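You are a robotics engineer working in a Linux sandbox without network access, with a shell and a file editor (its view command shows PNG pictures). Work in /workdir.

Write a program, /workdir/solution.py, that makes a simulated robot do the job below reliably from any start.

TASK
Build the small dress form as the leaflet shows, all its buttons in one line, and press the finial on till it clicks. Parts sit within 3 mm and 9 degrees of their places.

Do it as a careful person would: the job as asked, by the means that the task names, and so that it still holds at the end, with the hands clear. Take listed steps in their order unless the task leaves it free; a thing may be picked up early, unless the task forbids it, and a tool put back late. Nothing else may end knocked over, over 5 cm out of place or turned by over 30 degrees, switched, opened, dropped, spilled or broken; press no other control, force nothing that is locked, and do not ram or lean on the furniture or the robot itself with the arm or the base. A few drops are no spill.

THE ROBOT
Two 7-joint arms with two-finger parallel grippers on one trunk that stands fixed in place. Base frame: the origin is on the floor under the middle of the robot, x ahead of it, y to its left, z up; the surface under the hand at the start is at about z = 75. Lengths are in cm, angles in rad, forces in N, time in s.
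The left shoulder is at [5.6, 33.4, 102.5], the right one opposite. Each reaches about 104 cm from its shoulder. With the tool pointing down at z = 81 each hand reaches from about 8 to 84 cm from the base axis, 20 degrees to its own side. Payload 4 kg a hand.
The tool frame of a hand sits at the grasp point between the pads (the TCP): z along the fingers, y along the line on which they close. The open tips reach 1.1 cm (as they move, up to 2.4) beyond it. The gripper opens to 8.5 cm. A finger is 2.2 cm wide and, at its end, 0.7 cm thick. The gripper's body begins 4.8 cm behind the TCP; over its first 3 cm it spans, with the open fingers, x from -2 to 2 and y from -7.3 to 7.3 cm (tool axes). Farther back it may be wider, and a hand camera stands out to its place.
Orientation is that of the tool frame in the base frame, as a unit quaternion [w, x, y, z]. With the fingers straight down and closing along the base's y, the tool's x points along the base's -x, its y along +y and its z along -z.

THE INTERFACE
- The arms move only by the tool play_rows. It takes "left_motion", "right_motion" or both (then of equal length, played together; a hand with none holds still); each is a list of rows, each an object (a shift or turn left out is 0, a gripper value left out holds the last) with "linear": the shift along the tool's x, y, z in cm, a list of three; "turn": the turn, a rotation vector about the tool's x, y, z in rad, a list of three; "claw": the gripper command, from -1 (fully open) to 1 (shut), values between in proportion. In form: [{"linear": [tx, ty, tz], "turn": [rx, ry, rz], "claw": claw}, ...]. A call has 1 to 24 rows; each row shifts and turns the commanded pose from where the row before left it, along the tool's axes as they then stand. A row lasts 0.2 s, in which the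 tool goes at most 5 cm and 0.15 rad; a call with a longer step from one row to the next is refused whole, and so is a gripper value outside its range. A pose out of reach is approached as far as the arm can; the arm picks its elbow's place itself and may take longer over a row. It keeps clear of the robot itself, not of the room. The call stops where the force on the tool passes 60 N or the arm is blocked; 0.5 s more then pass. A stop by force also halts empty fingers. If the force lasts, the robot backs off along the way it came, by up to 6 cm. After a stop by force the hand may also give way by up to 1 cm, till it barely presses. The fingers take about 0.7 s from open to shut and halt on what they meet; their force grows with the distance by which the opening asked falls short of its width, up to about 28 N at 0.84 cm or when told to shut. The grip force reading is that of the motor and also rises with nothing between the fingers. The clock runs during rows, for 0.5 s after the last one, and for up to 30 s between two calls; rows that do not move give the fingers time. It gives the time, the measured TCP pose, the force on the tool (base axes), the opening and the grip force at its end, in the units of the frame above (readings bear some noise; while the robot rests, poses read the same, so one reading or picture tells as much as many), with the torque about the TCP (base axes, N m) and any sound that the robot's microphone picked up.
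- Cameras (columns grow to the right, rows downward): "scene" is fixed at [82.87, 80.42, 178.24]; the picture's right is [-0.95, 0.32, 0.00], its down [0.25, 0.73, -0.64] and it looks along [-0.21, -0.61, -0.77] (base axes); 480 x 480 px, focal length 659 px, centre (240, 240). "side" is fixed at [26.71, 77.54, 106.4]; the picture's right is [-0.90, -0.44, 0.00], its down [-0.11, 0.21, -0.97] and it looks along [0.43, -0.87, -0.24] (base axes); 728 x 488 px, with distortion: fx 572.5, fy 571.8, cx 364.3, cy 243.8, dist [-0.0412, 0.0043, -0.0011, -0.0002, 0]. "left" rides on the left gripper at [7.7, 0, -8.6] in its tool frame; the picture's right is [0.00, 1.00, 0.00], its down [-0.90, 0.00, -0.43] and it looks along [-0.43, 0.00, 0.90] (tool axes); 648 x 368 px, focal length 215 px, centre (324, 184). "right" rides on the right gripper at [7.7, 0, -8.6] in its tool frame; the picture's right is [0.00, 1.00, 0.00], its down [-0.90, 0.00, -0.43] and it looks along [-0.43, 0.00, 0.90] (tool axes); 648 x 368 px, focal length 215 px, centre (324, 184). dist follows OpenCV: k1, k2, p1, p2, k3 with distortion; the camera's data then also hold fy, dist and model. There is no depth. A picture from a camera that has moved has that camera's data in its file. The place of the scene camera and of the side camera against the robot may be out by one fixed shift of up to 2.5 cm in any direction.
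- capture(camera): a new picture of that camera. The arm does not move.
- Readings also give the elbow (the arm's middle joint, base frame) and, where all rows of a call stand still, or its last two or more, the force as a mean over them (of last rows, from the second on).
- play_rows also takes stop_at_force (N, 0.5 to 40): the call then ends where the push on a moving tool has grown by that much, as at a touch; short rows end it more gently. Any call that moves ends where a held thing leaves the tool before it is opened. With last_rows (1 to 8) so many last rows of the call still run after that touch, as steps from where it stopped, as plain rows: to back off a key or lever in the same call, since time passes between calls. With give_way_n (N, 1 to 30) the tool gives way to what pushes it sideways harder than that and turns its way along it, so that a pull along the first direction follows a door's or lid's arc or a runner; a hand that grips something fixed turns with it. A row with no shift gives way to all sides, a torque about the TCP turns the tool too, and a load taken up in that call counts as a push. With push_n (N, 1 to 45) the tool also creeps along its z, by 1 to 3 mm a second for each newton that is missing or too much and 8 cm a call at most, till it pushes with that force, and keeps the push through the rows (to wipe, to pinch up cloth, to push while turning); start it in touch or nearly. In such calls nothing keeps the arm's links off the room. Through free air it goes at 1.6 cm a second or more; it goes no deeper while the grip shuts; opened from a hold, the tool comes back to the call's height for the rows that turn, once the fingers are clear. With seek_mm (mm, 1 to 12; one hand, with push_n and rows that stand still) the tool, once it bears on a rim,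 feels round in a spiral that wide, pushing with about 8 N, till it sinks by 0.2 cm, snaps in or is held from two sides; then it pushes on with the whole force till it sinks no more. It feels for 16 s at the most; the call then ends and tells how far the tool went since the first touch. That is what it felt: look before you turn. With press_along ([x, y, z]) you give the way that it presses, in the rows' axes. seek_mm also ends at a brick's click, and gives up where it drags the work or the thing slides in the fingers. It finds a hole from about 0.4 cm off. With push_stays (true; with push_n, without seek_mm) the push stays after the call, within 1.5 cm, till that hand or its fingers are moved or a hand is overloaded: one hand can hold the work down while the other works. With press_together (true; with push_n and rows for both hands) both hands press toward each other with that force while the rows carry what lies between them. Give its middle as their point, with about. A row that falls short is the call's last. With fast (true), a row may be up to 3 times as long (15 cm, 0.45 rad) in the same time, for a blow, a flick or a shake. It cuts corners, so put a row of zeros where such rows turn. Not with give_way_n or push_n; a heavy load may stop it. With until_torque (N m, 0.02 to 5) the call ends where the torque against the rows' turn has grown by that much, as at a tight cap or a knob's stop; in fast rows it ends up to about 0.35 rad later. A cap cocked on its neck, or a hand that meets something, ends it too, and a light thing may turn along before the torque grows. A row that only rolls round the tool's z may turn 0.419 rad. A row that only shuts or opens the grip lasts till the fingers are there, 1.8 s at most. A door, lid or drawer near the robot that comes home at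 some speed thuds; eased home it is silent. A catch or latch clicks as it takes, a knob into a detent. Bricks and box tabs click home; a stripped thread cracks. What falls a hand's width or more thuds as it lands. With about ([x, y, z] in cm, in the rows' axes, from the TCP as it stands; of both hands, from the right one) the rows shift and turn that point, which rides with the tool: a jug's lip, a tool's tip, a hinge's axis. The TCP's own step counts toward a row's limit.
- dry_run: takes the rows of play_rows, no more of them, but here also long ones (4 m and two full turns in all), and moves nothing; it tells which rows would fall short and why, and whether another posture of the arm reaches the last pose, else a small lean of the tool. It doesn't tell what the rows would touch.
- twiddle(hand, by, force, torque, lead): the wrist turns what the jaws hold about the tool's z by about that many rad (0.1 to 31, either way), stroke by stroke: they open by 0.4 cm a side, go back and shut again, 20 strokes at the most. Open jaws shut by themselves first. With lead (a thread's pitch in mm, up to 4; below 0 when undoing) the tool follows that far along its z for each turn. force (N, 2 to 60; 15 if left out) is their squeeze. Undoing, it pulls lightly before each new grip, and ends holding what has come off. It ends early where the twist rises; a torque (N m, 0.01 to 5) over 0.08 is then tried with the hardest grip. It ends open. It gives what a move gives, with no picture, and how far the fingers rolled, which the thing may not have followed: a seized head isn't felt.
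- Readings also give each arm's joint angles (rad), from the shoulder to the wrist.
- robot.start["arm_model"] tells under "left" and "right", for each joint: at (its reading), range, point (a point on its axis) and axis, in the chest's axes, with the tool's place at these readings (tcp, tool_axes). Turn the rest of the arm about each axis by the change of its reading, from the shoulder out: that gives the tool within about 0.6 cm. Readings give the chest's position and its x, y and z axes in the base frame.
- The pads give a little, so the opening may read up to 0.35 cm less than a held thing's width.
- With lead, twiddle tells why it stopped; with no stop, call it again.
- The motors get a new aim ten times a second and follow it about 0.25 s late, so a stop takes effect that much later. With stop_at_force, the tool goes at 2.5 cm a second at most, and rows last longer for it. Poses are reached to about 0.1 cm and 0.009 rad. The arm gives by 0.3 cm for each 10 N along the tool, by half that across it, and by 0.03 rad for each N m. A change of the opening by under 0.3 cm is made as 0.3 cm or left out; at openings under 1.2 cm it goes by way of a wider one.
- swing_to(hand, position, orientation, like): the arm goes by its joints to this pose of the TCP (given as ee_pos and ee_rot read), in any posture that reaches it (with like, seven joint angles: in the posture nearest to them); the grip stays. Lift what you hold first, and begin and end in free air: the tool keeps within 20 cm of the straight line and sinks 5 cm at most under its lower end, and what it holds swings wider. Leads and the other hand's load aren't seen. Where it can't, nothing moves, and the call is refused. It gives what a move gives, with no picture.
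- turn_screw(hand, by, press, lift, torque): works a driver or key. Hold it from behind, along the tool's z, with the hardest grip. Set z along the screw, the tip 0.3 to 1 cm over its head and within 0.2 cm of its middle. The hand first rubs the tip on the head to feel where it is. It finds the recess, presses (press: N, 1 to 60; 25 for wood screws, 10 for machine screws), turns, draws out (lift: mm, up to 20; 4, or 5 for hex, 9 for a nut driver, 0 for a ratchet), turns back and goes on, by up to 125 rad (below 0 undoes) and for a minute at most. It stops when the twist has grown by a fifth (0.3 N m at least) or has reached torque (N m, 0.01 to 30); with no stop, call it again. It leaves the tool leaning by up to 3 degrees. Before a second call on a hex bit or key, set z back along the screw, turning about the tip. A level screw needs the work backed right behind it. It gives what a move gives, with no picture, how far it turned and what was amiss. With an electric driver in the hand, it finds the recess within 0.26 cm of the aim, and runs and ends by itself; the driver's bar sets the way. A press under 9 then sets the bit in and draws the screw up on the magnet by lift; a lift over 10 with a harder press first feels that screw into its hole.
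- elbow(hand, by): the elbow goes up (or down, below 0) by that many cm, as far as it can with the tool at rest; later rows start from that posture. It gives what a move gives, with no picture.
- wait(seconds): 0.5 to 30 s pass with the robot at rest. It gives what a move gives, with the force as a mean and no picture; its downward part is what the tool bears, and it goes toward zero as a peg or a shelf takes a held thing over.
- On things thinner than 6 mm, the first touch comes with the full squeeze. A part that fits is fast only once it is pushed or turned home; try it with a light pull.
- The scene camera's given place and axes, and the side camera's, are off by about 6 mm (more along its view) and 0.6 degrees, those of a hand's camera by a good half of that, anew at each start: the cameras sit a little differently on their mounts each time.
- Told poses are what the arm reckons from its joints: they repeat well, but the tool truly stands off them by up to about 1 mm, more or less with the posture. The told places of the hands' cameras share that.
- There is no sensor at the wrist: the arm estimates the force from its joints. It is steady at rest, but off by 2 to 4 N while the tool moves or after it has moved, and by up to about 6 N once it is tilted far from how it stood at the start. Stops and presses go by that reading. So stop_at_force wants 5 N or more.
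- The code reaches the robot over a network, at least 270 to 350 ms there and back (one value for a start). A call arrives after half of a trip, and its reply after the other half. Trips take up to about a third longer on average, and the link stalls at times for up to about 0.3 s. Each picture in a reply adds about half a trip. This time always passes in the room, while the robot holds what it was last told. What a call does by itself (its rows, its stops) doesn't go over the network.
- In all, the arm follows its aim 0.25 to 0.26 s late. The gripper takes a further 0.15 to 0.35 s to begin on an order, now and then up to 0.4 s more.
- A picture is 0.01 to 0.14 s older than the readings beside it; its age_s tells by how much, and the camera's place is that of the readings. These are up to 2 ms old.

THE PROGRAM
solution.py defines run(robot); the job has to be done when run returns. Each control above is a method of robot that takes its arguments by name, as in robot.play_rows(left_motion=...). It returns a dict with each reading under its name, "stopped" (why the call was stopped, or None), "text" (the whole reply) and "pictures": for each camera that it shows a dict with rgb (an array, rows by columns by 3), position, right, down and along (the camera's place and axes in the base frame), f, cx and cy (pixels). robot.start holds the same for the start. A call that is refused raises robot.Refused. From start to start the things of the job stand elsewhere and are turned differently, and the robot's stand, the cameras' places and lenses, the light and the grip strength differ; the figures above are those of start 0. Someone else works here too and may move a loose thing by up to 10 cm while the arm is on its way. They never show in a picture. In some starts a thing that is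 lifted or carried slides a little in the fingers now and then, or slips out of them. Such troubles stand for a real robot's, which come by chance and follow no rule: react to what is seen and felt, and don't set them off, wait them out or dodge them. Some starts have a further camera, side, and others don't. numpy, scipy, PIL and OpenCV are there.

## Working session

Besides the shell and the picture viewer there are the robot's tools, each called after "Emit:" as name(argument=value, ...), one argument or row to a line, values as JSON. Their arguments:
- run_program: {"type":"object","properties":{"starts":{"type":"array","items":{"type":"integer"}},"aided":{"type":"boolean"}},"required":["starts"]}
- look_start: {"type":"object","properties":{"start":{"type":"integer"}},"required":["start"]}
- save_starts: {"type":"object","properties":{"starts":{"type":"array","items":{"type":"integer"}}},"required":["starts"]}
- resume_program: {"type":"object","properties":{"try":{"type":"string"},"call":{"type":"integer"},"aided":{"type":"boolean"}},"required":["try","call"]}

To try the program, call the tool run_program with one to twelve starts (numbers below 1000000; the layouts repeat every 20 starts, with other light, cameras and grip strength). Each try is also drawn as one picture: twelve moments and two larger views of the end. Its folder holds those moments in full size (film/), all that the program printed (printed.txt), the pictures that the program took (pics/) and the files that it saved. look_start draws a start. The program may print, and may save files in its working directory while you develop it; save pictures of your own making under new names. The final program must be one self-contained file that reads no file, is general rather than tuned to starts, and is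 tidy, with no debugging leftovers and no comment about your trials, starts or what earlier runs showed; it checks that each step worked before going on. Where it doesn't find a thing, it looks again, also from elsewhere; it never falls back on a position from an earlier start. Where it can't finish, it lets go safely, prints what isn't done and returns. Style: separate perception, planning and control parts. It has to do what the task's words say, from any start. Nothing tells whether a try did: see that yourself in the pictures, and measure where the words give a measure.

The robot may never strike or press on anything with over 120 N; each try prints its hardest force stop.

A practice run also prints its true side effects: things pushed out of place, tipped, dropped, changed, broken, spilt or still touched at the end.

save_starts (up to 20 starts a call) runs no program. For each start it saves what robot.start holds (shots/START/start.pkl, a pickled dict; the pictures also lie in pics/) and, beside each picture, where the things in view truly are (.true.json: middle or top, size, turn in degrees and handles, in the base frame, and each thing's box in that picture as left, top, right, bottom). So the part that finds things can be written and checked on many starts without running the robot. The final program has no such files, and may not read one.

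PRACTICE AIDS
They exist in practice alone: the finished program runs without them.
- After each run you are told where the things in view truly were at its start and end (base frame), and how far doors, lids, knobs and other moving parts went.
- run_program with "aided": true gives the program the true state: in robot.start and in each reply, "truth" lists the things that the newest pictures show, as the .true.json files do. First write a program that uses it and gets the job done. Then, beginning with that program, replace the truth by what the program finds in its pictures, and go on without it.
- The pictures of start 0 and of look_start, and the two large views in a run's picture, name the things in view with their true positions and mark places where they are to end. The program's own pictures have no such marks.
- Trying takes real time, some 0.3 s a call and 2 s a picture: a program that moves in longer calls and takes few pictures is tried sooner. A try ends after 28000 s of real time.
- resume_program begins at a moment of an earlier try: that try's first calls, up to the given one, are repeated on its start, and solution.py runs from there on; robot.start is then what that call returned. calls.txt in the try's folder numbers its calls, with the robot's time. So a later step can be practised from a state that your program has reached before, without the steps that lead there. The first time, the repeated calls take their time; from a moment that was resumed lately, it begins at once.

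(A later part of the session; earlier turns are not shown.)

```bash
cd /workdir; cat dev/fuzz.py; cat fz.sh ep.sh mk.sh final.sh
```

```text
"""fuzz.py HALF N [hard]: random placements of the next part; prints failures"""
from dev.runs import *
import base; base.note=lambda *a:None
FILES=[sorted(glob.glob(r+'/d*state.pkl'))[0] for r in sorted(glob.glob('/workdir/runs/02[578]_*')+glob.glob('/workdir/runs/034_*'))]
def case(seed):
    rng=np.random.default_rng(seed); f=FILES[rng.integers(len(FILES))]; d=pickle.load(open(f,'rb')); sc=scene_from(d)
    st=pickle.load(open(os.path.dirname(f)+'/start.pkl','rb')); C={s:Chain(st,s) for s in('right','left')}
    k=rng.integers(14); part=PARTS[k]; sc.built=PARTS[:k]
    if part not in sc.lying: return case(seed+10**6)
    home=sc.lying[part]; sc.lying={p:q for p,q in sc.lying.items() if p not in sc.built and p is not part}
    taken=(sc.clutter>TABLE)|footprint(FOOT,at_height(sc.stand,TABLE))
    for p,q in sc.lying.items(): taken|=footprint(p,q)
    taken=cv2.erode(np.uint8(taken),disc(.3))>0
    front=GRID[sc.table][:,0].min()-2; mode=seed%3
    while 1:
        c=(home if mode==0 else sc.stand)[:3,3]; r=10*np.sqrt(rng.random()) if mode==0 else rng.uniform(7,18 if mode==1 else 45)
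        xy=(c+r*heading(rng.uniform(0,7)))[:2]; pose=upright(*xy,TABLE,rng.uniform(-3.14,3.14))
        if front<xy[0]<86 and abs(xy[1])<47 and not (footprint(part,pose,.3*(mode==0))&taken).any(): break
    sc.lying[part]=pose
    return f.split('/')[-2],mode,sc,part,C,{s:C[s].solve(home_pose(C[s],hand_axes(3.*C[s].sign)),.7,1) for s in C}
def solve(sc,part,C,Q):
    o=''; worst=0
    for _ in range(7):
        t0=time.time(); tr=plan_trip(sc,part,C,Q); worst=max(worst,time.time()-t0)
        if tr is None: break
        o+=('<%s>'%tr.grip.part.name[:4] if tr.grip.part is not part else '')+tr.task[0]
        if tr.task=='mount': return True,o,worst
        sc.lying[tr.grip.part]=tr.goal
    return False,o,worst
def picture(sc,part,C,Q,text):
    pl=Planner(sc,part,C,Q,.15); im=cv2.applyColorMap(np.uint8(np.clip((np.maximum(pl.space.near,75)-75)*20,0,255)),cv2.COLORMAP_JET); im[sc.table&(pl.space.near<75)]//=2; im[footprint(part,sc.lying[part])]=255
    r,c=cells(sc.lying[part][:3,3]); im=cv2.resize(cv2.copyMakeBorder(im,50,50,50,50,0)[r:r+100,c:c+100][::-1,::-1],None,fx=2,fy=2,interpolation=0)
    cv2.putText(im,text,(2,195),0,.42,(255,255,255)); return cv2.copyMakeBorder(im,1,1,1,1,0)
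if __name__=='__main__':
    a=sys.argv; seeds=range(*map(int,a[2].split(':'))) if ':' in a[2] else list(map(int,open(a[2]).read().split()))
    for seed in seeds[int(a[1])::2]:
        run,mode,sc,part,C,Q=case(seed); p0=sc.lying[part]; ok,o,w=solve(sc,part,C,Q)
        print(seed,'ok' if ok else 'FAIL',mode,run,part.name.replace(' ','_'),'%.0f,%.0f'%tuple(p0[:2,3]),'r%.0f'%np.linalg.norm((p0-sc.stand)[:2,3]),o or '-','%.1f'%w,flush=True)
export OMP_NUM_THREADS=1 OPENBLAS_NUM_THREADS=1; cd /workdir; sh mk.sh
(python -m dev.fuzz 0 $1 > /tmp/a.txt 2>&1 & python -m dev.fuzz 1 $1 > /tmp/b.txt 2>&1; wait); sort -n /tmp/a.txt /tmp/b.txt > $2
awk '{n[$3]++; if($2=="FAIL")f[$3]++; if($NF>w)w=$NF} END{for(m in n)print "mode",m,f[m]+0,"/",n[m]; print "worst",w}' $2
export OMP_NUM_THREADS=1 OPENBLAS_NUM_THREADS=1; (python dev/evalplan.py 0 > /tmp/a.txt 2>&1 & python dev/evalplan.py 1 > /tmp/b.txt 2>&1; wait); cat /tmp/a.txt /tmp/b.txt
cd /workdir; cat src/*.py dev/hooks.py > base.py; cp base.py solution.py
cd /workdir; cat src/*.py | grep -v '#DBG$' > solution.py
```

```bash
cd /workdir && cat src/00_head.py src/10_shapes.py src/20_geometry.py src/40_chain.py
```

```text
"""Build the small dress form: thread its parts onto the rod in the leaflet's order and press the finial home.

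The hands' cameras survey the table, and the outline of each part is fitted to their pictures. A part that lies
awkwardly is first set down where, and as, a leaning hand can take it. That hand sights the rod and the held part,
runs the part down the rod by touch, lets go and looks whether it sits there. All slices go on with their buttons
to the same side. After a setback the part is put back, the table is surveyed anew and the step is planned again.
"""

import itertools
import re
from collections import Counter
from contextlib import contextmanager, suppress
from dataclasses import dataclass, field, replace
from functools import cached_property, lru_cache, partial
from operator import itemgetter

import cv2
import numpy as np
from scipy import ndimage
from scipy.optimize import least_squares
from scipy.spatial.distance import cdist
from scipy.spatial.transform import Rotation

TABLE = 75.0


# ======================================================================================
# What the parts, the stand and the hand look like.
# ======================================================================================

def oval(z, length, width=None, offset=0.0):
    """A level ring of points with these half axes, its middle `offset` along y."""
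    angles = np.linspace(0, 2 * np.pi, 48, endpoint=False)
    return np.column_stack([length * np.cos(angles), offset + (width or length) * np.sin(angles),
                            np.full(len(angles), z)])


def oblong(z, length, width):
    return np.array([[length, width, z], [-length, width, z], [-length, -width, z], [length, -width, z]])


@dataclass(frozen=True, eq=False)
class Part:
    """A part in its own frame: the origin is at the foot of its hole, and a slice's button faces -y.

    The pads take it from the height `held_from` up, and are told to close by `squeeze` beyond its width.
    A part that has fallen over is a Part of its own, which names the one that it `is_really`. Unless it lies
    on its head, its frame stays level on the table and `attitude` is the pose of its body in that frame.
    """

    name: str
    colour: tuple
    sections: tuple
    keyed: bool = False
    dark_button: bool = False
    mirror: bool = False
    rim: bool = True
    bored: bool = True
    held_from: float = 0.2
    squeeze: float = 1.6
    is_really: "Part" = None
    attitude: np.ndarray = None
    on_side: bool = False

    @cached_property
    def rings(self):
        rings = np.array([oval(*section) for section in self.sections])
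        return rings if self.attitude is None else transform(self.attitude, rings)

    @cached_property
    def points(self):
        return np.vstack(self.rings)

    @cached_property
    def height(self):
        return self.points[:, 2].max()

    @property
    def radius(self):
        return np.abs(self.points[:, :2]).max()

    @property
    def oblong(self):
        """Whether it matters how the part is turned on the table."""
        return self.keyed or self.attitude is not None

    @property
    def askew(self):
        """Whether the part stands on its edge, or leans or lies on something."""
        return self.attitude is not None and not self.on_side

    @property
    def upright(self):
        return self.is_really or self

    def tilted(self, attitude, **changes):
        """The part in another attitude, in which only its outline is looked for."""
        return replace(self, is_really=self, attitude=attitude, rim=False, bored=False, mirror=False, **changes)

    @cached_property
    def fallen(self):
        """The ways in which a fallen part may rest on the table: on its head, or on its side with its top toward x."""
        reverse = tuple((self.height - z, *outline) for z, *outline in self.sections[::-1])
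        on_head = replace(self, sections=reverse, rim=True, is_really=self)
        toppled = make_pose([-self.height / 2, 0.0, self.radius], rotation([0.0, np.pi / 2, 0.0]))
        on_side = self.tilted(toppled, on_side=True)
        ways = [(on_head, self.bored and not self.mirror), (on_side, not self.keyed and self.height > self.radius / 2)]
        return [way for way, possible in ways if possible]


def plain_slice(name, colour, bottom, top, **hold):
    return Part(name + " slice", colour, ((0.0, *bottom), (1.6, *top)), keyed=True, **hold)


# The leaflet's order, from the foot up. Slices that narrow steeply toward their top are held low and gently,
# or they are squeezed out of the pads.
PARTS = [
    Part("turned column", (178, 149, 98), ((0.0, 1.52), (1.2, 1.67), (1.6, 1.72), (2.0, 1.67), (3.2, 1.41)),
         held_from=0.6),
    Part("hip disc", (207, 205, 197), ((0.0, 2.75), (0.9, 2.75)), mirror=True),
    plain_slice("blue", (75, 104, 152), (4.28, 2.78, 0.0), (4.40, 2.85, 0.0)),
    plain_slice("yellow", (200, 186, 101), (4.41, 2.86, 0.0), (4.01, 2.61, 0.0)),
    plain_slice("green", (97, 130, 78), (4.03, 2.62, 0.0), (3.28, 2.23, 0.0), held_from=0.05, squeeze=1.0),
    plain_slice("pink", (197, 164, 164), (3.29, 2.24, 0.0), (2.97, 2.08, 0.0)),
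    plain_slice("purple", (133, 93, 139), (2.95, 2.06, 0.0), (3.49, 2.49, -0.3)),
    plain_slice("orange", (191, 137, 71), (3.46, 2.46, -0.3), (3.97, 2.83, -0.6)),
    plain_slice("teal", (103, 169, 165), (3.99, 2.85, -0.6), (4.20, 2.38, -0.2), held_from=0.05, squeeze=1.25),
    plain_slice("red", (169, 67, 61), (4.20, 2.40, -0.2), (4.50, 1.87, 0.0), held_from=0.05, squeeze=0.85),
    Part("shoulder slice", (202, 195, 170), ((0.0, 4.52, 1.91), (0.92, 4.52, 1.83), (2.1, 1.61, 1.31)),
         keyed=True, dark_button=True, rim=False),
    Part("neck piece", (194, 186, 163), ((0.0, 1.31), (1.4, 1.17))),
    Part("neck ring", (197, 175, 74), ((0.0, 1.53), (0.9, 1.53)), mirror=True),
    Part("finial", (163, 126, 77), ((0.0, 1.14), (1.75, 1.22), (2.3, 0.84), (2.7, 0.28)),
         rim=False, bored=False, held_from=0.5),
]
FINIAL = PARTS[-1]
SLOT, BORE = (0.617, 0.367), 0.7

# The stand's frame is at the tip of its rod, with x along the rod's wide side.
TIP = TABLE + 24.5
FOOT = Part("foot", (155, 154, 145), ((0.0, 6.03), (0.78, 6.03)), rim=False, bored=False)
HUB = Part("hub", FOOT.colour, ((0.0, 4.0), (2.0, 4.0)))
BARE_ROD = Part("rod", FOOT.colour, ((0.0, 0.7), (TIP - TABLE, 0.7)))
ROD, PIN = (0.6, 0.345), 0.235


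def seat_of(part):
    """The height at which the part's underside belongs."""
    return TABLE + 2.0 + sum(below.height for below in PARTS[:PARTS.index(part)])


def fingertip(opening):
    """How far the fingertips reach beyond the tool's point at this opening."""
    return np.sqrt(5.715 ** 2 - (opening / 2 - 0.49) ** 2) - 3.22


def finger_solids(opening):
    """The fingers and the palm as convex clouds of corner points, in the tool's frame."""
    half, tip = opening / 2, fingertip(opening)
    knuckle = max(6.4, half + 3.1)
    pad = [(half, tip), (half + 0.75, tip), (half + 1.5, tip - 3.8), (half, tip - 3.8)]
    links = [(half, tip - 3.8), (half + 1.6, tip - 3.3), (half + 3.1, tip - 4.6), (knuckle, -6.0),
             (knuckle, -9.0), (0.5, -9.0), (0.5, -7.0)]
    palm = [(0.0, -4.8), (3.0, -4.8), (3.8, -8.0), (0.0, -8.0)]
    return [np.array([(x, side * y, z) for y, z in profile for x in (-depth, depth)])
            for profile, depth in ((pad, 1.1), (links, 2.0), (palm, 2.0)) for side in (-1, 1)]


def hand_solids(opening):
    """The whole hand up to the wrist: fingers, body, cameras and the box on its back."""
    boxes = [((3.0, 9.7), (-2.3, 2.3), (-12.0, -7.0)), ((3.0, 7.5), (-4.7, 4.7), (-19.0, -13.0)),
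             ((-6.0, -3.0), (-2.5, 2.5), (-11.5, -7.5))]
    body = np.vstack([oval(-7.5, 4.2)[::6], oval(-36.0, 5.0)[::6]])
    return finger_solids(opening) + [np.array(list(itertools.product(*box))) for box in boxes] + [body]


def filled(solids):
    """Points about a centimetre apart on the edges of convex solids and across them."""
    points = np.vstack([np.linspace(a, b, int(np.linalg.norm(b - a)) + 2)
                        for solid in solids for a, b in itertools.combinations(solid, 2)])
    return points[np.unique(np.round(points / [0.7, 0.7, 0.9]), axis=0, return_index=True)[1]]


@lru_cache(maxsize=None)
def hand_points(opening):
    return filled(hand_solids(opening))


# ======================================================================================
# Geometry. A pose is a 4 x 4 matrix; lengths are in cm and angles in rad.
# ======================================================================================

UP = np.array([0.0, 0.0, 1.0])
FINGERS_DOWN = np.diag([-1.0, 1.0, -1.0])


def wrap(angle):
    return (angle + np.pi) % (2 * np.pi) - np.pi


def unit(vectors):
    return vectors / np.maximum(np.linalg.norm(vectors, axis=-1, keepdims=True), 1e-12)


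def heading(yaw):
    return np.array([np.cos(yaw), np.sin(yaw), 0.0])


def rotation(vector):
    return cv2.Rodrigues(np.asarray(vector, float))[0]


def rotation_vector(matrix):
    return Rotation.from_matrix(matrix).as_rotvec()


def make_pose(position, axes=np.eye(3)):
    pose = np.eye(4)
    pose[:3, :3], pose[:3, 3] = axes, position
    return pose


def upright(x, y, z, yaw=0.0):
    return make_pose([x, y, z], rotation(yaw * UP))


def hand_axes(yaw, lean=0.0):
    """Tool axes with the wrist leaning toward `yaw` and the camera on the upper side."""
    return rotation(yaw * UP) @ rotation([0.0, lean, 0.0]) @ FINGERS_DOWN


def shifted(pose, shift):
    return make_pose(pose[:3, 3] + shift, pose[:3, :3])


def around(pose, distance):
    """The pose and four more at this distance from it on its level."""
    return [pose] + [shifted(pose, distance * heading(yaw)) for yaw in np.arange(4) * np.pi / 2]


def at_height(pose, z):
    return shifted(pose, (z - pose[2, 3]) * UP)


def nudged(pose, step):
    """The pose moved by a shift (first three values) and a turn (last three) in its own axes."""
    return pose @ make_pose(step[:3], rotation(step[3:]))


def transform(pose, points):
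    return points @ pose[:3, :3].T + pose[:3, 3]


def yaw_of(pose):
    return np.arctan2(pose[1, 0] - pose[0, 1], pose[0, 0] + pose[1, 1])


def gap_between(a, b):
    """Distance and angle between two poses."""
    return (np.linalg.norm(a[:3, 3] - b[:3, 3]),
            np.linalg.norm(rotation_vector(a[:3, :3].T @ b[:3, :3])))


def interpolate(start, waypoints, step, turn):
    """Poses along straight lines through the waypoints, at most `step` and `turn` apart."""
    poses = []
    for goal in waypoints:
        shift = goal[:3, 3] - start[:3, 3]
        spin = rotation_vector(start[:3, :3].T @ goal[:3, :3])
        count = int(np.ceil(max(np.linalg.norm(shift) / step, np.linalg.norm(spin) / turn, 1)))
        poses += [make_pose(start[:3, 3] + share * shift, start[:3, :3] @ rotation(share * spin))
                  for share in np.arange(1, count + 1) / count]
        start = goal
    return poses


CELL = 0.3
GRID = np.stack(np.meshgrid(np.arange(25, 105, CELL), np.arange(-66, 66, CELL), indexing="ij"), -1)


def cells(points):
    """Row and column of the grid's cell under each point."""
    index = np.round((points[..., :2] - GRID[0, 0]) / CELL).astype(int)
    return tuple(np.moveaxis(np.clip(index, 0, np.array(GRID.shape[:2]) - 1), -1, 0))


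# ======================================================================================
# Planning: the arm's joints, the room that the hand needs, and the choice of grips.
# ======================================================================================

class Chain:
    """The joints of one arm, from the model that the robot gives at the start."""

    MARGIN = np.array([0.15, 0.15, 0.15, 0.1, 0.15, 0.1, 0.12])

    def __init__(self, start, side):
        model = start["arm_model"][side]
        chest = make_pose(start["chest position"], np.array(start["chest axes"]).T)
        self.sign = 1 if side == "left" else -1
        self.low, self.high = np.array(model["range"]).T + [self.MARGIN, -self.MARGIN]
        self.points = transform(chest, np.array(model["point"] + [model["tcp"]]))
        self.axes = unit(np.array(model["axis"]) @ chest[:3, :3].T)
        self.tool = Rotation.from_matrix(chest[:3, :3] @ np.array(model["tool_axes"]).T).as_matrix()
        self.points, self.axes, stretched = self.forward(-np.array(model["at"]))
        self.tool = stretched[:3, :3]
        self.shoulder = np.array([*self.points[0, :2], self.points[1, 2]])
        self.upper, self.fore, self.hand = np.diff(self.points[[1, 3, 5, 7], 2])

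    def forward(self, joints):
        """The joints' places (and the tool's), the joints' axes and the tool's pose."""
        turned, points, axes = np.eye(3), [self.points[0]], []
        for axis, angle, link in zip(self.axes, joints, np.diff(self.points, axis=0)):
            axes.append(turned @ axis)
            turned = turned @ rotation(axis * angle)
            points.append(points[-1] + turned @ link)
        return np.array(points), np.array(axes), make_pose(points[-1], turned @ self.tool)

    def follow(self, joints, pose):
        """The least joint motion that brings the tool to a nearby pose, as the arm does it."""
        weights = np.array([0.01, 0.01, 0.01, 1.0, 1.0, 1.0])
        for _ in range(8):
            points, axes, now = self.forward(joints)
            spin = cv2.Rodrigues(pose[:3, :3] @ now[:3, :3].T)[0].ravel()
            error = np.r_[pose[:3, 3] - now[:3, 3], spin] * weights
            if np.linalg.norm(error) < 1e-3:
                return joints if np.all((joints > self.low) & (joints < self.high)) else None
            jacobian = np.vstack([np.cross(axes, points[-1] - points[:-1]).T, axes.T]) * weights[:, None]
            joints = joints + jacobian.T @ np.linalg.solve(jacobian @ jacobian.T + 1e-5 * np.eye(6), error)
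        return None

    def solve(self, pose, swivel, bend):
        """Joints for a pose, with the elbow swung outward by `swivel` and the wrist bent to `bend` (+1, -1)."""
        reach = pose[:3, 3] - self.hand * pose[:3, 2] - self.shoulder
        distance = np.linalg.norm(reach)
        cosine = (self.upper ** 2 + distance ** 2 - self.fore ** 2) / (2 * self.upper * distance)
        if cosine >= 1:
            return None
        along = reach / distance
        left = unit(np.cross(UP, along))
        aside = np.cos(swivel) * np.cross(along, left) + self.sign * np.sin(swivel) * left
        upper = cosine * along + np.sqrt(1 - cosine ** 2) * aside
        fore = unit(reach - self.upper * upper)
        hinge = unit(np.cross(upper, fore))
        shoulder = np.column_stack([np.cross(hinge, upper), hinge, upper])
        elbow = np.arccos(upper @ fore)
        wrist = (shoulder @ rotation([0.0, elbow, 0.0])).T @ pose[:3, :3] @ self.tool.T
        first, last = (self._euler(matrix) for matrix in (shoulder, wrist))
        if bend < 0:
            last = last * [1, -1, 1] + [np.pi, 0.0, np.pi]
        senses = self.axes[:, 1] + self.axes[:, 2]
        return self.follow(wrap(np.r_[first, elbow, last] * np.sign(senses)), pose)

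    @staticmethod
    def _euler(matrix):
        """The turns about z, y and z that make up a rotation."""
        return np.array([np.arctan2(matrix[1, 2], matrix[0, 2]), np.arccos(np.clip(matrix[2, 2], -1, 1)),
                         np.arctan2(matrix[2, 1], -matrix[2, 0])])

    def limbs(self, joints):
        """Points along the forearm (the first six) and the hand."""
        points = self.forward(joints)[0]
        return np.vstack([np.linspace(points[3], points[5], 6), np.linspace(points[5], points[7], 5)[1:]])

    def stretch(self, pose):
        """How far the wrist is from the shoulder."""
        return np.linalg.norm(pose[:3, 3] - self.hand * pose[:3, 2] - self.shoulder)

    def reaches(self, pose):
        return any(self.solve(pose, swivel, bend) is not None for bend in (1, -1) for swivel in (0.7, 0.2, 1.1))
```

```bash
cd /workdir && cat src/50_arm.py src/60_job.py
```

```text
# ======================================================================================
# Control: moving one arm, and noticing when a move does not go as planned.
# ======================================================================================

class Setback(Exception):
    """A step did not work out; it may on another try."""


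class Link:
    """The robot with its newest readings, and whether the last sound of a push fit was that of going home."""

    def __init__(self, robot):
        self.robot = robot
        self.readings = dict(robot.start)
        self.clicked = False

    def call(self, control, **arguments):
        try:
            reply = getattr(self.robot, control)(**arguments)
        except self.robot.Refused as refusal:
            raise Setback(f"{control} was refused: {refusal}") from refusal
        self.readings.update(reply)
        for sound in re.findall("snap|click|pop", reply.get("heard") or ""):
            self.clicked = sound != "pop"
        extra={k:v for k,v in reply.items() if not k.startswith(('left','right','chest','stopped')) and k not in('t','text','pictures','truth','taken')}  #DBG
        if extra or reply.get('stopped'): note('    !', reply.get('t'), extra, (reply['stopped'] or '')[:150].replace('the force on the tool changed by as much as was asked; the commanded pose now lies on the row','touch')[:110])  #DBG
        return reply


class Arm:
    """One arm with its gripper and camera."""

    def __init__(self, link, side):
        self.link, self.side = link, side
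        self.chain = Chain(link.readings, side)
        self.mount = None
        self.trail = []
        self.asked_opening = WIDEST

    def read(self, name):
        return np.array(self.link.readings[f"{self.side}_{name}"])

    @property
    def pose(self):
        w, x, y, z = self.read("ee_rot")
        return make_pose(self.read("ee_pos"), Rotation.from_quat([x, y, z, w]).as_matrix())

    @property
    def opening(self):
        return float(self.read("finger_gap"))

    def _play(self, rows, **options):
        return self.link.call("play_rows", **{f"{self.side}_motion": rows}, **options)

    def _glide(self, goal, shares, **options):
        """One call that takes the tool these shares of the straight way to the goal."""
        start = self.pose
        spin = rotation_vector(start[:3, :3].T @ goal[:3, :3])
        poses = [make_pose(start[:3, 3] + share * (goal - start)[:3, 3], start[:3, :3] @ rotation(share * spin))
                 for share in (0.0, *shares)]
        steps = [np.linalg.inv(before) @ after for before, after in zip(poses, poses[1:])]
        return self._play([{"linear": step[:3, 3].tolist(), "turn": rotation_vector(step[:3, :3]).tolist()}
                           for step in steps], **options)

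    def move(self, *waypoints, pace=4.5):
        """Go through free air, easing into and out of each stretch."""
        for goal in interpolate(self.pose, waypoints, 13 * pace, 1.8):
            self.trail.append(self.pose)
            distance, angle = gap_between(self.pose, goal)
            count = int(np.ceil(np.pi / 2 * max(distance / pace, angle / 0.14))) + 1
            shares = (1 - np.cos(np.pi * np.arange(1, count + 1) / count)) / 2
            stopped = self._glide(goal, [*shares, 1.0])["stopped"]
            distance, angle = gap_between(self.pose, goal)
            if distance > .45 or angle > .02: note('    short', self.side, round(distance,2), round(angle,3), self.read('joint angles'))  #DBG
            if stopped or distance > 1.0 or angle > 0.06:
                raise Setback(f"the {self.side} arm fell short: {stopped or 'out of reach'}")

    def feel(self, goal, step=0.5, force=7.0):
        """Go slowly toward the goal, and stop at a touch. True if something was touched."""
        self.trail.append(self.pose)
        for stop in interpolate(self.pose, [goal], 22 * step, 1.0):
            distance, angle = gap_between(self.pose, stop)
            count = min(int(max(distance / step, angle / 0.05)) + 1, 23)
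            if self._glide(stop, [*np.arange(1, count + 1) / count, 1.0], stop_at_force=force)["stopped"]:
                return True
        return False

    def push_down(self, force):
        """Bear down for a few seconds with this force on what the tool touches."""
        self._play([{"linear": [0.0, 0.0, 0.0]}] * 15, push_n=force, press_along=(-UP @ self.pose[:3, :3]).tolist())

    def ease_off(self):
        """Rise far enough to take up what the arm has given under a push."""
        self._glide(shifted(self.pose, 6.0 * UP), [*np.linspace(0.1, 1.0, 10), 1.0])

    def retrace(self, length=0):
        """Go back the way the hand came, until its trail has this length (below 0: by that many moves)."""
        for _ in self.trail[length:]:
            *earlier, last = self.trail
            with suppress(Setback):
                self.move(last, pace=3.0)
            self.trail = earlier

    def _swing_to(self, joints):
        pose = self.chain.forward(joints)[2]
        x, y, z, w = Rotation.from_matrix(pose[:3, :3]).as_quat().tolist()
        with suppress(Setback):
            self.link.call("swing_to", hand=self.side, position=pose[:3, 3].tolist(), orientation=[w, x, y, z],
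                           like=joints.tolist())

    def swing(self, joints):
        """Change to another posture at home: in one go if the arm will, else in stages."""
        self.trail = []
        for stages, tolerance in ((1, 0.1), (3, 0.3), (6, 0.3)):
            start = self.read("joint angles")
            if np.abs(start - joints).max() > tolerance:
                if stages > 1: note('    swing off', self.side, start, joints)  #DBG
                for stage in np.linspace(start, joints, stages + 1)[1:]:
                    self._swing_to(stage)
        if gap_between(self.pose, self.chain.forward(joints)[2])[0] > 5:
            raise Setback(f"the {self.side} arm did not reach its posture")

    def set_fingers(self, opening):
        self.asked_opening = opening
        self._play([{"claw": float(np.clip(1 - 2 * opening / WIDEST, -1, 1))}])

    @property
    def holding(self):
        """Whether something keeps the fingers from the opening that they were asked for."""
        return self.opening > self.asked_opening + 0.17

    def settle(self):
        self.link.call("wait", seconds=0.5)

    def look(self):
        self.settle()
        picture = self.link.call("capture", camera=self.side)["pictures"][self.side]
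        return View(picture, self.pose, self.opening, np.eye(4) if self.mount is None else self.mount)


# ======================================================================================
# The job.
# ======================================================================================

# Where the left hand looks at the table from, as (x, y, z, yaw, lean); the right hand mirrors it.
SURVEYS = [
    [(46, 30, 105, 0.0, 0.0), (54, 18, 104, 1.57, 0.0), (58, 0, 104, 2.2, 0.45),
     (72, 10, 104, 3.14, 0.45), (72, 32, 104, 3.14, 0.45), (52, 30, 104, 3.9, 0.0)],
    [(42, 12, 105, 0.0, 0.0), (50, 44, 104, 1.2, 0.0), (68, 42, 104, 2.6, 0.45),
     (68, 21, 104, 3.14, 0.45), (54, 4, 104, 3.14, 0.45), (42, 20, 104, 3.14, 0.45)],
]
# Where a hand looks at the rod from: how far beyond it and to its left, as seen from the shoulder.
CLOSE_UPS = [(-10.2, 7.0), (-3.2, 7.0), (-7.2, 0.0), (-3.2, -7.0), (-10.2, -7.0)]


class Job:
    def __init__(self, robot):
        self.robot = robot  #DBG
        self.link = Link(robot)
        self.arms = {side: Arm(self.link, side) for side in ("right", "left")}
        self.scene = Scene()
        self.surveyed = False
        self.setbacks = Counter()

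    def go_home(self, arm, yaw):
        """From high above the table, take the posture for looking down with this yaw."""
        arm.move(at_height(arm.pose, max(arm.pose[2, 3], 108.0)))
        arm.move(home_pose(arm.chain, arm.pose[:3, :3]))
        arm.swing(arm.chain.solve(home_pose(arm.chain, hand_axes(yaw * arm.chain.sign)), 0.7, 1))

    def look_around(self, arm, spots):
        """Pictures from the spots. The first ones also tell how the camera sits on the hand."""
        sign, views = arm.chain.sign, []
        self.go_home(arm, 0.3)
        arm.set_fingers(WIDEST)
        for x, y, z, yaw, lean in spots:
            arm.move(make_pose([x, y * sign, z], hand_axes(yaw * sign, lean)))
            views.append(arm.look())
        arm.move(home_pose(arm.chain, arm.pose[:3, :3]))
        return views

    def survey(self):
        """Find the parts, the stand and the clutter. What is missed is looked for from other spots."""
        views, points = [], []
        for arm in self.arms.values():
            self.go_home(arm, 0.3)
        for spots in SURVEYS:
            for arm in self.arms.values():
                fresh = self.look_around(arm, spots)
                pairs = match_features(fresh)
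                if arm.mount is None:
                    arm.mount = calibrate(fresh, pairs)
                views += fresh
                points.append(triangulate(pairs))
            if read_table(self.scene, views, np.vstack(points)):
                break
        note('survey', self.robot_time(), 'missing', [p.name for p in PARTS if not self.scene.as_it_lies(p) and p not in self.scene.built], 'fallen', [(p.name,p.on_side) for p in self.scene.lying if p.is_really])  #DBG
        dump(self, 'survey', views=views, points=points)  #DBG
        if self.scene.stand is None or self.scene.clutter is None:
            raise Setback("the stand was not found")
        self.study_rod()
        self.surveyed = True

    def study_rod(self):
        """Find from close pictures how the flat rod is turned, and whether a missing part sits on it."""
        scene = self.scene
        foot = scene.stand[:3, 3]
        arm = self.arms["left" if foot[1] > 0 else "right"]
        away = np.arctan2(*(foot - arm.chain.shoulder)[1::-1])
        axes, views = hand_axes(away + np.pi, 0.45), []
        self.go_home(arm, 2.8)
        arm.move(make_pose([50.0, 25.0 * arm.chain.sign, 106.0], axes))
        for ahead, left in CLOSE_UPS:
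            pose = make_pose(foot + ahead * heading(away) + left * heading(away + np.pi / 2) + 3.5 * UP, axes)
            if arm.chain.solve(pose, 0.7, 1) is not None:
                arm.move(pose)
                views.append(arm.look())
        arm.move(at_height(arm.pose, 108.0), home_pose(arm.chain, axes))
        fit = fit_rod(scene.built, foot, views)
        note('rod', P(fit.pose), round(fit.match,2), TR('foot'))  #DBG
        dump(self, 'rod', views=views)  #DBG
        if fit.match < 0.4:
            raise Setback("the rod was not seen")
        turn = wrap(2 * (yaw_of(fit.pose) - yaw_of(scene.stand))) / 2
        if any(part.keyed for part in scene.built) and (abs(turn) < 0.12 or not scene.next_part.keyed):
            turn = 0.0
        scene.stand = upright(*fit.pose[:2, 3], TIP, yaw_of(scene.stand) + turn)
        part = scene.next_part
        if part not in scene.lying and part not in scene.built and is_mounted(part, scene.place_of(part), views):
            scene.lying.pop(scene.as_it_lies(part), None)
            scene.built.append(part)

    def spot(self, arm, part, expected):
        """Look at a part on the table from close by, and give its pose."""
        view = arm.look()
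        score, fit = find_near(part, expected, [view])
        note('  spot', part.name, 'moved', np.round(gap_between(fit.pose, expected),2), 'score', round(score,2), round(fit.match,2), P(fit.pose), TR(part.name))  #DBG
        dump(self, 'spot', views=[view], part=part.name, expected=expected)  #DBG
        distance, angle = gap_between(fit.pose, expected)
        if (score < 0.3 and fit.match < 0.6) or distance > 1.0 or angle > 0.2:
            raise Setback(f"the {part.name} is not where it should be")
        self.scene.lying[part] = upright(*fit.pose[:2, 3], TABLE, yaw_of(fit.pose))
        return self.scene.lying[part]

    def descend(self, arm, part, tool):
        """Bring the empty hand straight down to this pose. Beside a fallen part it may meet what that lies on."""
        arm.move(shifted(tool, HOVER * UP))
        if arm.feel(tool) and arm.pose[2, 3] > tool[2, 3] + (1.7 if part.is_really else 0.3):
            note('  blocked at', round(arm.pose[2,3]-tool[2,3],2), arm.read('ft_force'))  #DBG
            raise Setback("something is in the way of the fingers")

    def nudge(self, arm, trip):
        """Slide a part along the table with the fingertips."""
        self.descend(arm, trip.grip.part, trip.grip.tool(trip.source))
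        arm.feel(trip.grip.tool(trip.goal), step=0.3)
        arm.move(shifted(arm.pose, 0.1 * (trip.source - trip.goal)[:3, 3]))
        arm.move(shifted(arm.pose, HOVER * UP))
        self.surveyed = False

    def pick_up(self, arm, grip, tool):
        """Take a part and lift it. After each setback with it the squeeze is a little different."""
        self.descend(arm, grip.part, tool)
        arm.set_fingers(grip.width - grip.part.squeeze * (1.0, 0.87, 1.2)[self.setbacks[grip.part] % 3])
        note('  grip', round(grip.width,2), arm.opening, arm.read('grasp_force'), arm.read('ft_force'))  #DBG
        if not arm.holding or arm.opening > grip.width + 0.4:
            arm.set_fingers(grip.opening)
            raise Setback(f"the fingers missed the {grip.part.name}")
        arm.retrace(-1)

    def set_down(self, arm, grip, tool):
        """Lower the held part to the table, let go of it and rise again."""
        mark = len(arm.trail)
        if not arm.feel(shifted(tool, 1.0 * UP)) or arm.pose[2, 3] > tool[2, 3] + 1.2:
            arm.feel(shifted(tool, -0.15 * UP), step=0.2)
        note('  down', np.round((arm.pose - tool)[:3,3],2), arm.read('ft_force'), arm.opening)  #DBG
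        arm.set_fingers(grip.opening)
        del arm.trail[mark + 1:]
        arm.retrace(mark)

    def put_back(self, arm, grip, tool):
        """Return a part to where it was taken. Fingers that seem empty open low down, in case it hangs in them."""
        if arm.holding:
            self.set_down(arm, grip, tool)
        elif arm.asked_opening < grip.opening:
            arm.feel(shifted(tool, (grip.part.height + 0.5) * UP))
            arm.set_fingers(grip.opening)

    def aim(self, arm, grip):
        """Look at the rod and the held part from two spots. Gives the part's pose in the tool's frame."""
        part, scene, views = grip.part, self.scene, []
        for pose in sight_poses(arm.chain, grip, scene.stand)[:2]:
            arm.move(pose)
            views.append(arm.look())
        held = fit_held(part, grip.held, grip.yaw, views)
        rod = refit_rod(scene.built, scene.stand, views, part, held.pose)
        note('  held', D(np.linalg.inv(grip.held) @ held.pose), DEBUG['held'], held.count, P(arm.pose @ held.pose), TR(part.name))  #DBG
        note('  stand', P(rod.pose), round(rod.match,2), rod.count, TR('foot'))  #DBG
        dump(self, 'aim', views=views, part=part.name, grip=(grip.yaw, grip.lean))  #DBG
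        slide, tip = gap_between(held.pose, grip.held)
        if not arm.holding or slide > 0.9 or tip > 0.28:
            raise Setback(f"the {part.name} has shifted in the fingers")
        if rod.match < 0.4:
            raise Setback("the rod is not where it should be")
        scene.stand = upright(*rod.pose[:2, 3], TIP, yaw_of(scene.stand))
        return held

    def lower(self, arm, grip, held):
        """Run the held part down the rod. Gives the height at which it sticks, or None if it does not."""
        seat = seat_of(grip.part)

        def height():
            return (arm.pose @ held)[2, 3]

        over = at_height(self.scene.stand, TIP + 1.0) @ np.linalg.inv(held)
        arm.move(over, pace=2.0)
        arm.settle()
        arm.feel(shifted(over, (arm.pose - over)[:3, 3] / 2 - 0.5 * UP))
        for level, step, force in ((TIP - 2.8, 0.2, 7), (seat + 0.8, 0.5, 12), (seat - 0.25, 0.2, 7)):
            level, before = max(level, seat - 0.25), np.inf
            while level + 0.5 < height() < before - 0.15 and arm.holding:
                before = height()
                arm.feel(shifted(arm.pose, (level - before) * UP), step, force)
                note('    at', round(height() - seat,2), round(height(),2), arm.read('ft_force'), arm.opening)  #DBG
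            if height() > level + 0.6:
                break
        seated = height() < seat + (0.7 if grip.part is FINIAL else 1.3 if seat < TIP - 4.0 else 0.35)
        return None if seated or not arm.holding else height()

    def thread(self, arm, grip):
        """Run the held part down the rod. If its slot catches on the rod's corners, it is tried a little turned."""
        scene, mark = self.scene, len(arm.trail)
        yaw, twists = yaw_of(scene.stand), itertools.cycle((0.0, 0.08, -0.08))
        try:
            for _ in range(5):
                held = self.aim(arm, grip)
                if held.match > 0.5:
                    stuck = self.lower(arm, grip, held.pose)
                    if stuck is None:
                        yaw = yaw_of(scene.stand)
                        return
                    if grip.part.keyed and TIP - 2.6 < stuck < TIP - 1.0:
                        scene.stand = upright(*scene.stand[:3, 3], yaw + next(twists))
                note('  RETRY')  #DBG
                arm.retrace(mark)
            raise Setback(f"the {grip.part.name} does not go onto the rod")
        finally:
            scene.stand = upright(*scene.stand[:3, 3], yaw)

    @contextmanager
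    def carrying(self, arm, trip):
        """Take up a part and carry it along the trip. After a setback it is put back."""
        grip, part = trip.grip, trip.grip.part
        tool = grip.tool(self.spot(arm, part, trip.source))
        self.pick_up(arm, grip, tool)
        mark = len(arm.trail)
        try:
            if arm.holding:
                arm.move(*trip.carry)
            if not arm.holding:
                raise Setback(f"the {part.name} has slipped out")
            yield
        except Setback:
            self.scene.dropped.add(part.upright)
            arm.retrace(mark)
            self.put_back(arm, grip, tool)
            raise

    def shift(self, arm, trip):
        """Take a part to another spot on the table."""
        with self.carrying(arm, trip):
            self.set_down(arm, trip.grip, trip.grip.tool(trip.goal))
            self.spot(arm, trip.grip.part, trip.goal)

    def tip(self, arm, trip):
        """Turn a fallen part over. How it then lies has to be seen."""
        with self.carrying(arm, trip):
            self.set_down(arm, trip.grip, trip.grip.tool(trip.goal))
        self.surveyed = False

    def mount(self, arm, trip):
        """Put a part on the rod, let go of it and see that it sits there."""
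        grip, part, scene = trip.grip, trip.grip.part, self.scene
        with self.carrying(arm, trip):
            mark, self.link.clicked = len(arm.trail), False
            self.thread(arm, grip)
            arm.set_fingers(grip.opening)
            _, behind, over = sight_poses(arm.chain, grip, scene.stand)
            arm.trail[mark + 1:] = [at_height(arm.pose, over[2, 3])]
            arm.retrace(-1)
            arm.move(shifted(behind, 4.0 * UP))
            view = arm.look()
            dump(self, 'mounted', views=[view], part=part.name)  #DBG
            if not is_mounted(part, scene.place_of(part), [view]):
                raise Setback(f"the {part.name} is not seen on the rod")
        del scene.lying[part]
        scene.built.append(part)

    def press(self, arm, trip):
        """Press the finial down, harder each time, until it is heard to go home."""
        tool = trip.grip.tool(trip.goal)
        arm.move(*trip.carry)
        view = arm.look()
        dump(self, 'press', views=[view])  #DBG
        if not is_mounted(FINIAL, trip.goal, [view]):
            self.scene.built.remove(FINIAL)
            raise Setback("the finial is not seen on the rod")
        arm.move(shifted(tool, 2.0 * UP))
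        arm.feel(shifted(tool, -0.1 * UP), step=0.2)
        note('  touch', (arm.pose-tool)[:3,3], arm.read('ft_force'), arm.opening)  #DBG
        for force in (15, 25, 35, 45):
            if not self.link.clicked:
                arm.push_down(force)
                note('  press', force, (arm.pose-tool)[:3,3], arm.read('ft_force'), self.link.clicked)  #DBG
        arm.ease_off()
        arm.move(shifted(tool, HOVER * UP))
        if not self.link.clicked:
            raise Setback("the finial was not heard to click")

    def make(self, trip):
        """Carry out a trip. After a setback the arm goes home the way it came."""
        arm = self.arms[trip.side]
        dump(self, 'state')  #DBG
        note(self.robot_time(), 'call', self.robot.calls, 'd', COUNT[0], trip.grip.part.name, trip.task, trip.side, 'lean', trip.grip.lean, 'yaw', round(trip.grip.yaw,2), 'to', P(trip.goal))  #DBG
        try:
            arm.swing(trip.posture)
            arm.set_fingers(trip.grip.opening)
            arm.move(*trip.inward)
            getattr(self, trip.task)(arm, trip)
            arm.move(*trip.outward)
        except Setback:
            arm.retrace()
            raise
    def robot_time(self): return self.link.readings['t']  #DBG

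    def advance(self):
        """Plan the next trip and make it."""
        part = self.scene.next_part
        chains = {side: arm.chain for side, arm in self.arms.items()}
        postures = {side: arm.read("joint angles") for side, arm in self.arms.items()}
        trip = plan_trip(self.scene, part, chains, postures)
        if not trip:
            dump(self, 'noplan')  #DBG
            raise Setback(f"no way was found to the {part.name}")
        self.make(trip)

    @property
    def done(self):
        return FINIAL in self.scene.built and self.link.clicked

    def build(self):
        """Make trip after trip. After each setback the table is surveyed anew."""
        steps = Counter()
        self.surveyed = bool(STATE)  #DBG
        while not self.done and steps[self.scene.next_part] < 20 and self.setbacks[self.scene.next_part] < 7:
            part = self.scene.next_part
            steps[part] += 1
            try:
                (self.advance if self.surveyed else self.survey)()
            except Setback as setback:
                print(f"Setback: {setback}.")
                note('SETBACK', self.robot_time(), setback)  #DBG
                self.setbacks[part] += 1
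                self.surveyed = False
        self.report()

    def report(self):
        left = [part.name for part in PARTS if part not in self.scene.built]
        if left:
            print(f"Not done: these parts are not on the rod: {', '.join(left)}.")
        elif not self.done:
            print("Not done: the finial sits on the rod but has not clicked.")
        else:
            print("Done: the form is built and the finial has clicked.")


def run(robot):
    robot = Spy(robot)  #DBG
    if STATE: return restore(Job(robot)).build()  #DBG
    Job(robot).build()
```

```bash
cd /workdir && grep FAIL /tmp/f0.txt; cat dev/runs.py; cat dev/fuzzpic.py; cat res.py; cat dev/hooks.py
```

```text
2 FAIL 2 028_start111 yellow_slice 71,-33 r44 - 3.6
7 FAIL 1 034_start220 teal_slice 74,2 r10 - 29.1
13 FAIL 1 034_start219 neck_ring 72,9 r8 - 27.6
22 FAIL 1 028_start110 pink_slice 74,18 r9 - 18.2
31 FAIL 1 028_start104 neck_ring 72,-15 r8 - 3.3
79 FAIL 1 025_start18 neck_ring 73,1 r8 - 26.1
89 FAIL 2 034_start212 teal_slice 81,-41 r36 - 4.8
91 FAIL 1 028_start109 yellow_slice 79,-8 r17 - 11.5
101 FAIL 2 027_start18 finial 80,-15 r21 - 4.1
103 FAIL 1 028_start104 green_slice 75,2 r9 - 24.7
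106 FAIL 1 028_start104 finial 77,-2 r7 - 1.7
107 FAIL 2 025_start18 red_slice 83,41 r45 - 2.9
109 FAIL 1 028_start104 orange_slice 77,-15 r9 - 4.9
128 FAIL 2 028_start108 red_slice 63,-1 r10 - 96.6
134 FAIL 2 028_start110 finial 81,0 r18 - 3.2
179 FAIL 2 034_start221 neck_ring 73,2 r7 - 7.9
197 FAIL 2 034_start220 finial 72,4 r8 - 4.3
205 FAIL 1 028_start104 neck_ring 80,-12 r10 - 5.7
209 FAIL 2 028_start108 yellow_slice 74,-4 r12 - 15.3
215 FAIL 2 034_start212 neck_ring 74,-2 r9 - 20.7
220 FAIL 1 028_start110 neck_ring 76,12 r9 - 37.6
242 FAIL 2 028_start109 hip_disc 86,-10 r24 - 7.7
259 FAIL 1 027_start13 teal_slice 74,-7 r10 - 6.2
316 FAIL 1 025_start16 finial 67,7 r8 - 3.3
353 FAIL 2 025_start19 neck_piece 68,-1 r9 - 30.8
355 FAIL 1 028_start103 blue_slice 65,-12 r10 - 10.1
357 FAIL 0 028_start106 yellow_slice 82,-38 r30 - 16.1
398 FAIL 2 034_start219 neck_piece 72,9 r9 - 81.8
415 FAIL 1 027_start19 shoulder_slice 78,0 r15 - 32.9
434 FAIL 2 034_start219 yellow_slice 73,-0 r11 - 10.9
444 FAIL 0 028_start108 neck_piece 82,-4 r18 - 55.3
446 FAIL 2 025_start17 shoulder_slice 74,16 r9 - 60.4
import sys; sys.path.insert(0,'/workdir')
from base import *; from mont import *
import glob,os
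def dumps(run,kind=''):
    for f in sorted(glob.glob('/workdir/runs/%s*/d*%s.pkl'%(run,kind))):
        d=pickle.load(open(f,'rb')); d['views']=[vload(v) for v in d['views']]; d['file']=f[14:]; yield d
def draw(v,segs,pose,im=None,s=3,col=(0,0,255)):
    if im is None: im=up(gam(v.rgb[...,::-1]),s)
    for a,b in (v.project(transform(pose,segs))+.5)*s-.5: cv2.line(im,tuple(np.round(a*4).astype(int)),tuple(np.round(b*4).astype(int)),col,1,cv2.LINE_AA,2)
    return im
def crop(im,v,pt,r,s=3):
    c=((v.project(np.array(pt))+.5)*s).astype(int); im=cv2.copyMakeBorder(im,r,r,r,r,0); c=np.clip(c,0,[im.shape[1]-2*r,im.shape[0]-2*r]); return im[c[1]:c[1]+2*r,c[0]:c[0]+2*r]
from dev.fuzz import *
rows=[l.split() for l in open(sys.argv[1]) if 'FAIL' in l][int(sys.argv[2]) if sys.argv[2:] else 0:][:35]; ims=[]
for r in rows:
    run,mode,sc,part,C,Q=case(int(r[0])); ims.append(picture(sc,part,C,Q,' '.join([r[0],'m'+r[2],r[4][:6],r[5],r[7]])))
ims+=[ims[0]*0]*(-len(ims)%7); cv2.imwrite('v.png',np.vstack([np.hstack(ims[i:i+7]) for i in range(0,len(ims),7)]))
"""res.py RUN DUMPNO [extra.py]: solution.py that resumes from that dump"""
import sys,glob,pickle,zlib,base64,os
os.system('sh /workdir/mk.sh')
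d=glob.glob('/workdir/runs/%s*'%sys.argv[1])[0]
S=pickle.load(open(glob.glob(d+'/d%03d_*'%int(sys.argv[2]))[0],'rb')); 
if 'clutter' not in S:
    V=pickle.load(open(sorted(f for f in glob.glob(d+'/d*_s[ut][ra]*') if int(f.split('/d')[-1][:3])<=int(sys.argv[2]))[-1],'rb')); S.update({k:V[k] for k in('clutter','table','colour')})
    if 'mounts' not in S: S['mounts']={'right':V['views'][0][3],'left':V['views'][6][3]}
S['start']={'arm_model':pickle.load(open(d+'/start.pkl','rb'))['arm_model']}; S.pop('views'); print('call',S.get('calls'))
open('/workdir/solution.py','a').write('\nimport zlib,base64\nSTATE.update(pickle.loads(zlib.decompress(base64.b64decode(%r))))\n'%base64.b64encode(zlib.compress(pickle.dumps(S)))+(open(sys.argv[3]).read() if sys.argv[3:] else ''))


import pickle, time
DEBUG={}; TRUE={}; COUNT=[0]
np.set_printoptions(precision=2,suppress=True,linewidth=200)
def note(*a):
    with open('log.txt','a') as f: print(*a,file=f)
def tilt_of(p): return np.arccos(np.clip(p[2,2],-1,1))
def P(p): return '[%.2f %.2f %.2f y%.1f t%.1f]'%(*p[:3,3],np.degrees(yaw_of(p)),np.degrees(tilt_of(p)))
def D(p): return '<%.2f %.2f %.2f | %.1f %.1f %.1f>'%(*p[:3,3],*np.degrees(rotation_vector(p[:3,:3])))
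def TR(n):
    t=TRUE.get({'shoulder slice':'cream shoulder slice','finial':'top finial','foot':'dress form foot'}.get(n,n))
    return '' if t is None else 'T%s y%s t%s'%(t['centre'],t.get('yaw'),t.get('tilt'))
def vdump(v): return ({'rgb':cv2.imencode('.png',v.rgb)[1],'right':v.told[:3,0],'down':v.told[:3,1],'along':v.told[:3,2],'position':v.told[:3,3],'f':v.focal,'cx':v.centre[0]+.5,'cy':v.centre[1]+.5},v.tool,v.opening,v.mount)
def vload(d): return View({**d[0],'rgb':cv2.imdecode(d[0]['rgb'],1)},*d[1:])
def dump(job,kind,views=(),**kw):
    sc=job.scene; COUNT[0]+=1
    extra=dict(clutter=None if sc.clutter is None else sc.clutter.astype(np.float16),table=sc.table,colour=sc.colour) if kind in('survey','noplan','state') else {}
    pickle.dump(dict(kw,views=[vdump(v) for v in views],stand=sc.stand,lying={key(p):q for p,q in sc.lying.items()},dropped=[p.name for p in sc.dropped],built=len(sc.built),calls=job.robot.calls,mounts={s:a.mount for s,a in job.arms.items()},truth=dict(TRUE),joints={s:a.read('joint angles') for s,a in job.arms.items()},**extra),open('d%03d_%s.pkl'%(COUNT[0],kind),'wb'))
STATE={}
class Spy:
    def __init__(s,r):
        s.r=r; s.calls=STATE.get('calls',0); s.start={**STATE.get('start',{}),**r.start}; s.see(r.start); pickle.dump({k:v for k,v in s.start.items() if k!='pictures'},open('start.pkl','wb'))
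    def see(s,o):
        for t in o.get('truth') or []: TRUE[t['name']]=t
    def __getattr__(s,k):
        a=getattr(s.r,k)
        if k=='Refused': return a
        def f(**kw): s.calls+=1; o=a(**kw); s.see(o); return o
        return f
def key(p): return (p.name,tuple(p.attitude.ravel()),p.held_from) if p.askew else p.name+('/side' if p.on_side else '/head' if p.is_really else '')
class _BY(dict):
    def __missing__(s,k): return s[k[0]].tilted(np.reshape(k[1],(4,4)),held_from=k[2],squeeze=2.0)
BY=_BY({key(q):q for p in PARTS for q in [p]+p.fallen})
def scene_from(d): return Scene(d['stand'],d['clutter'].astype(float),d['table'],d['colour'],{BY[n]:q for n,q in d['lying'].items()},PARTS[:d['built']],{BY[n] for n in d.get('dropped',[])})
def restore(job):
    job.scene=scene_from(STATE)
    for k,a in job.arms.items(): a.mount=STATE['mounts'][k]
    return job
```

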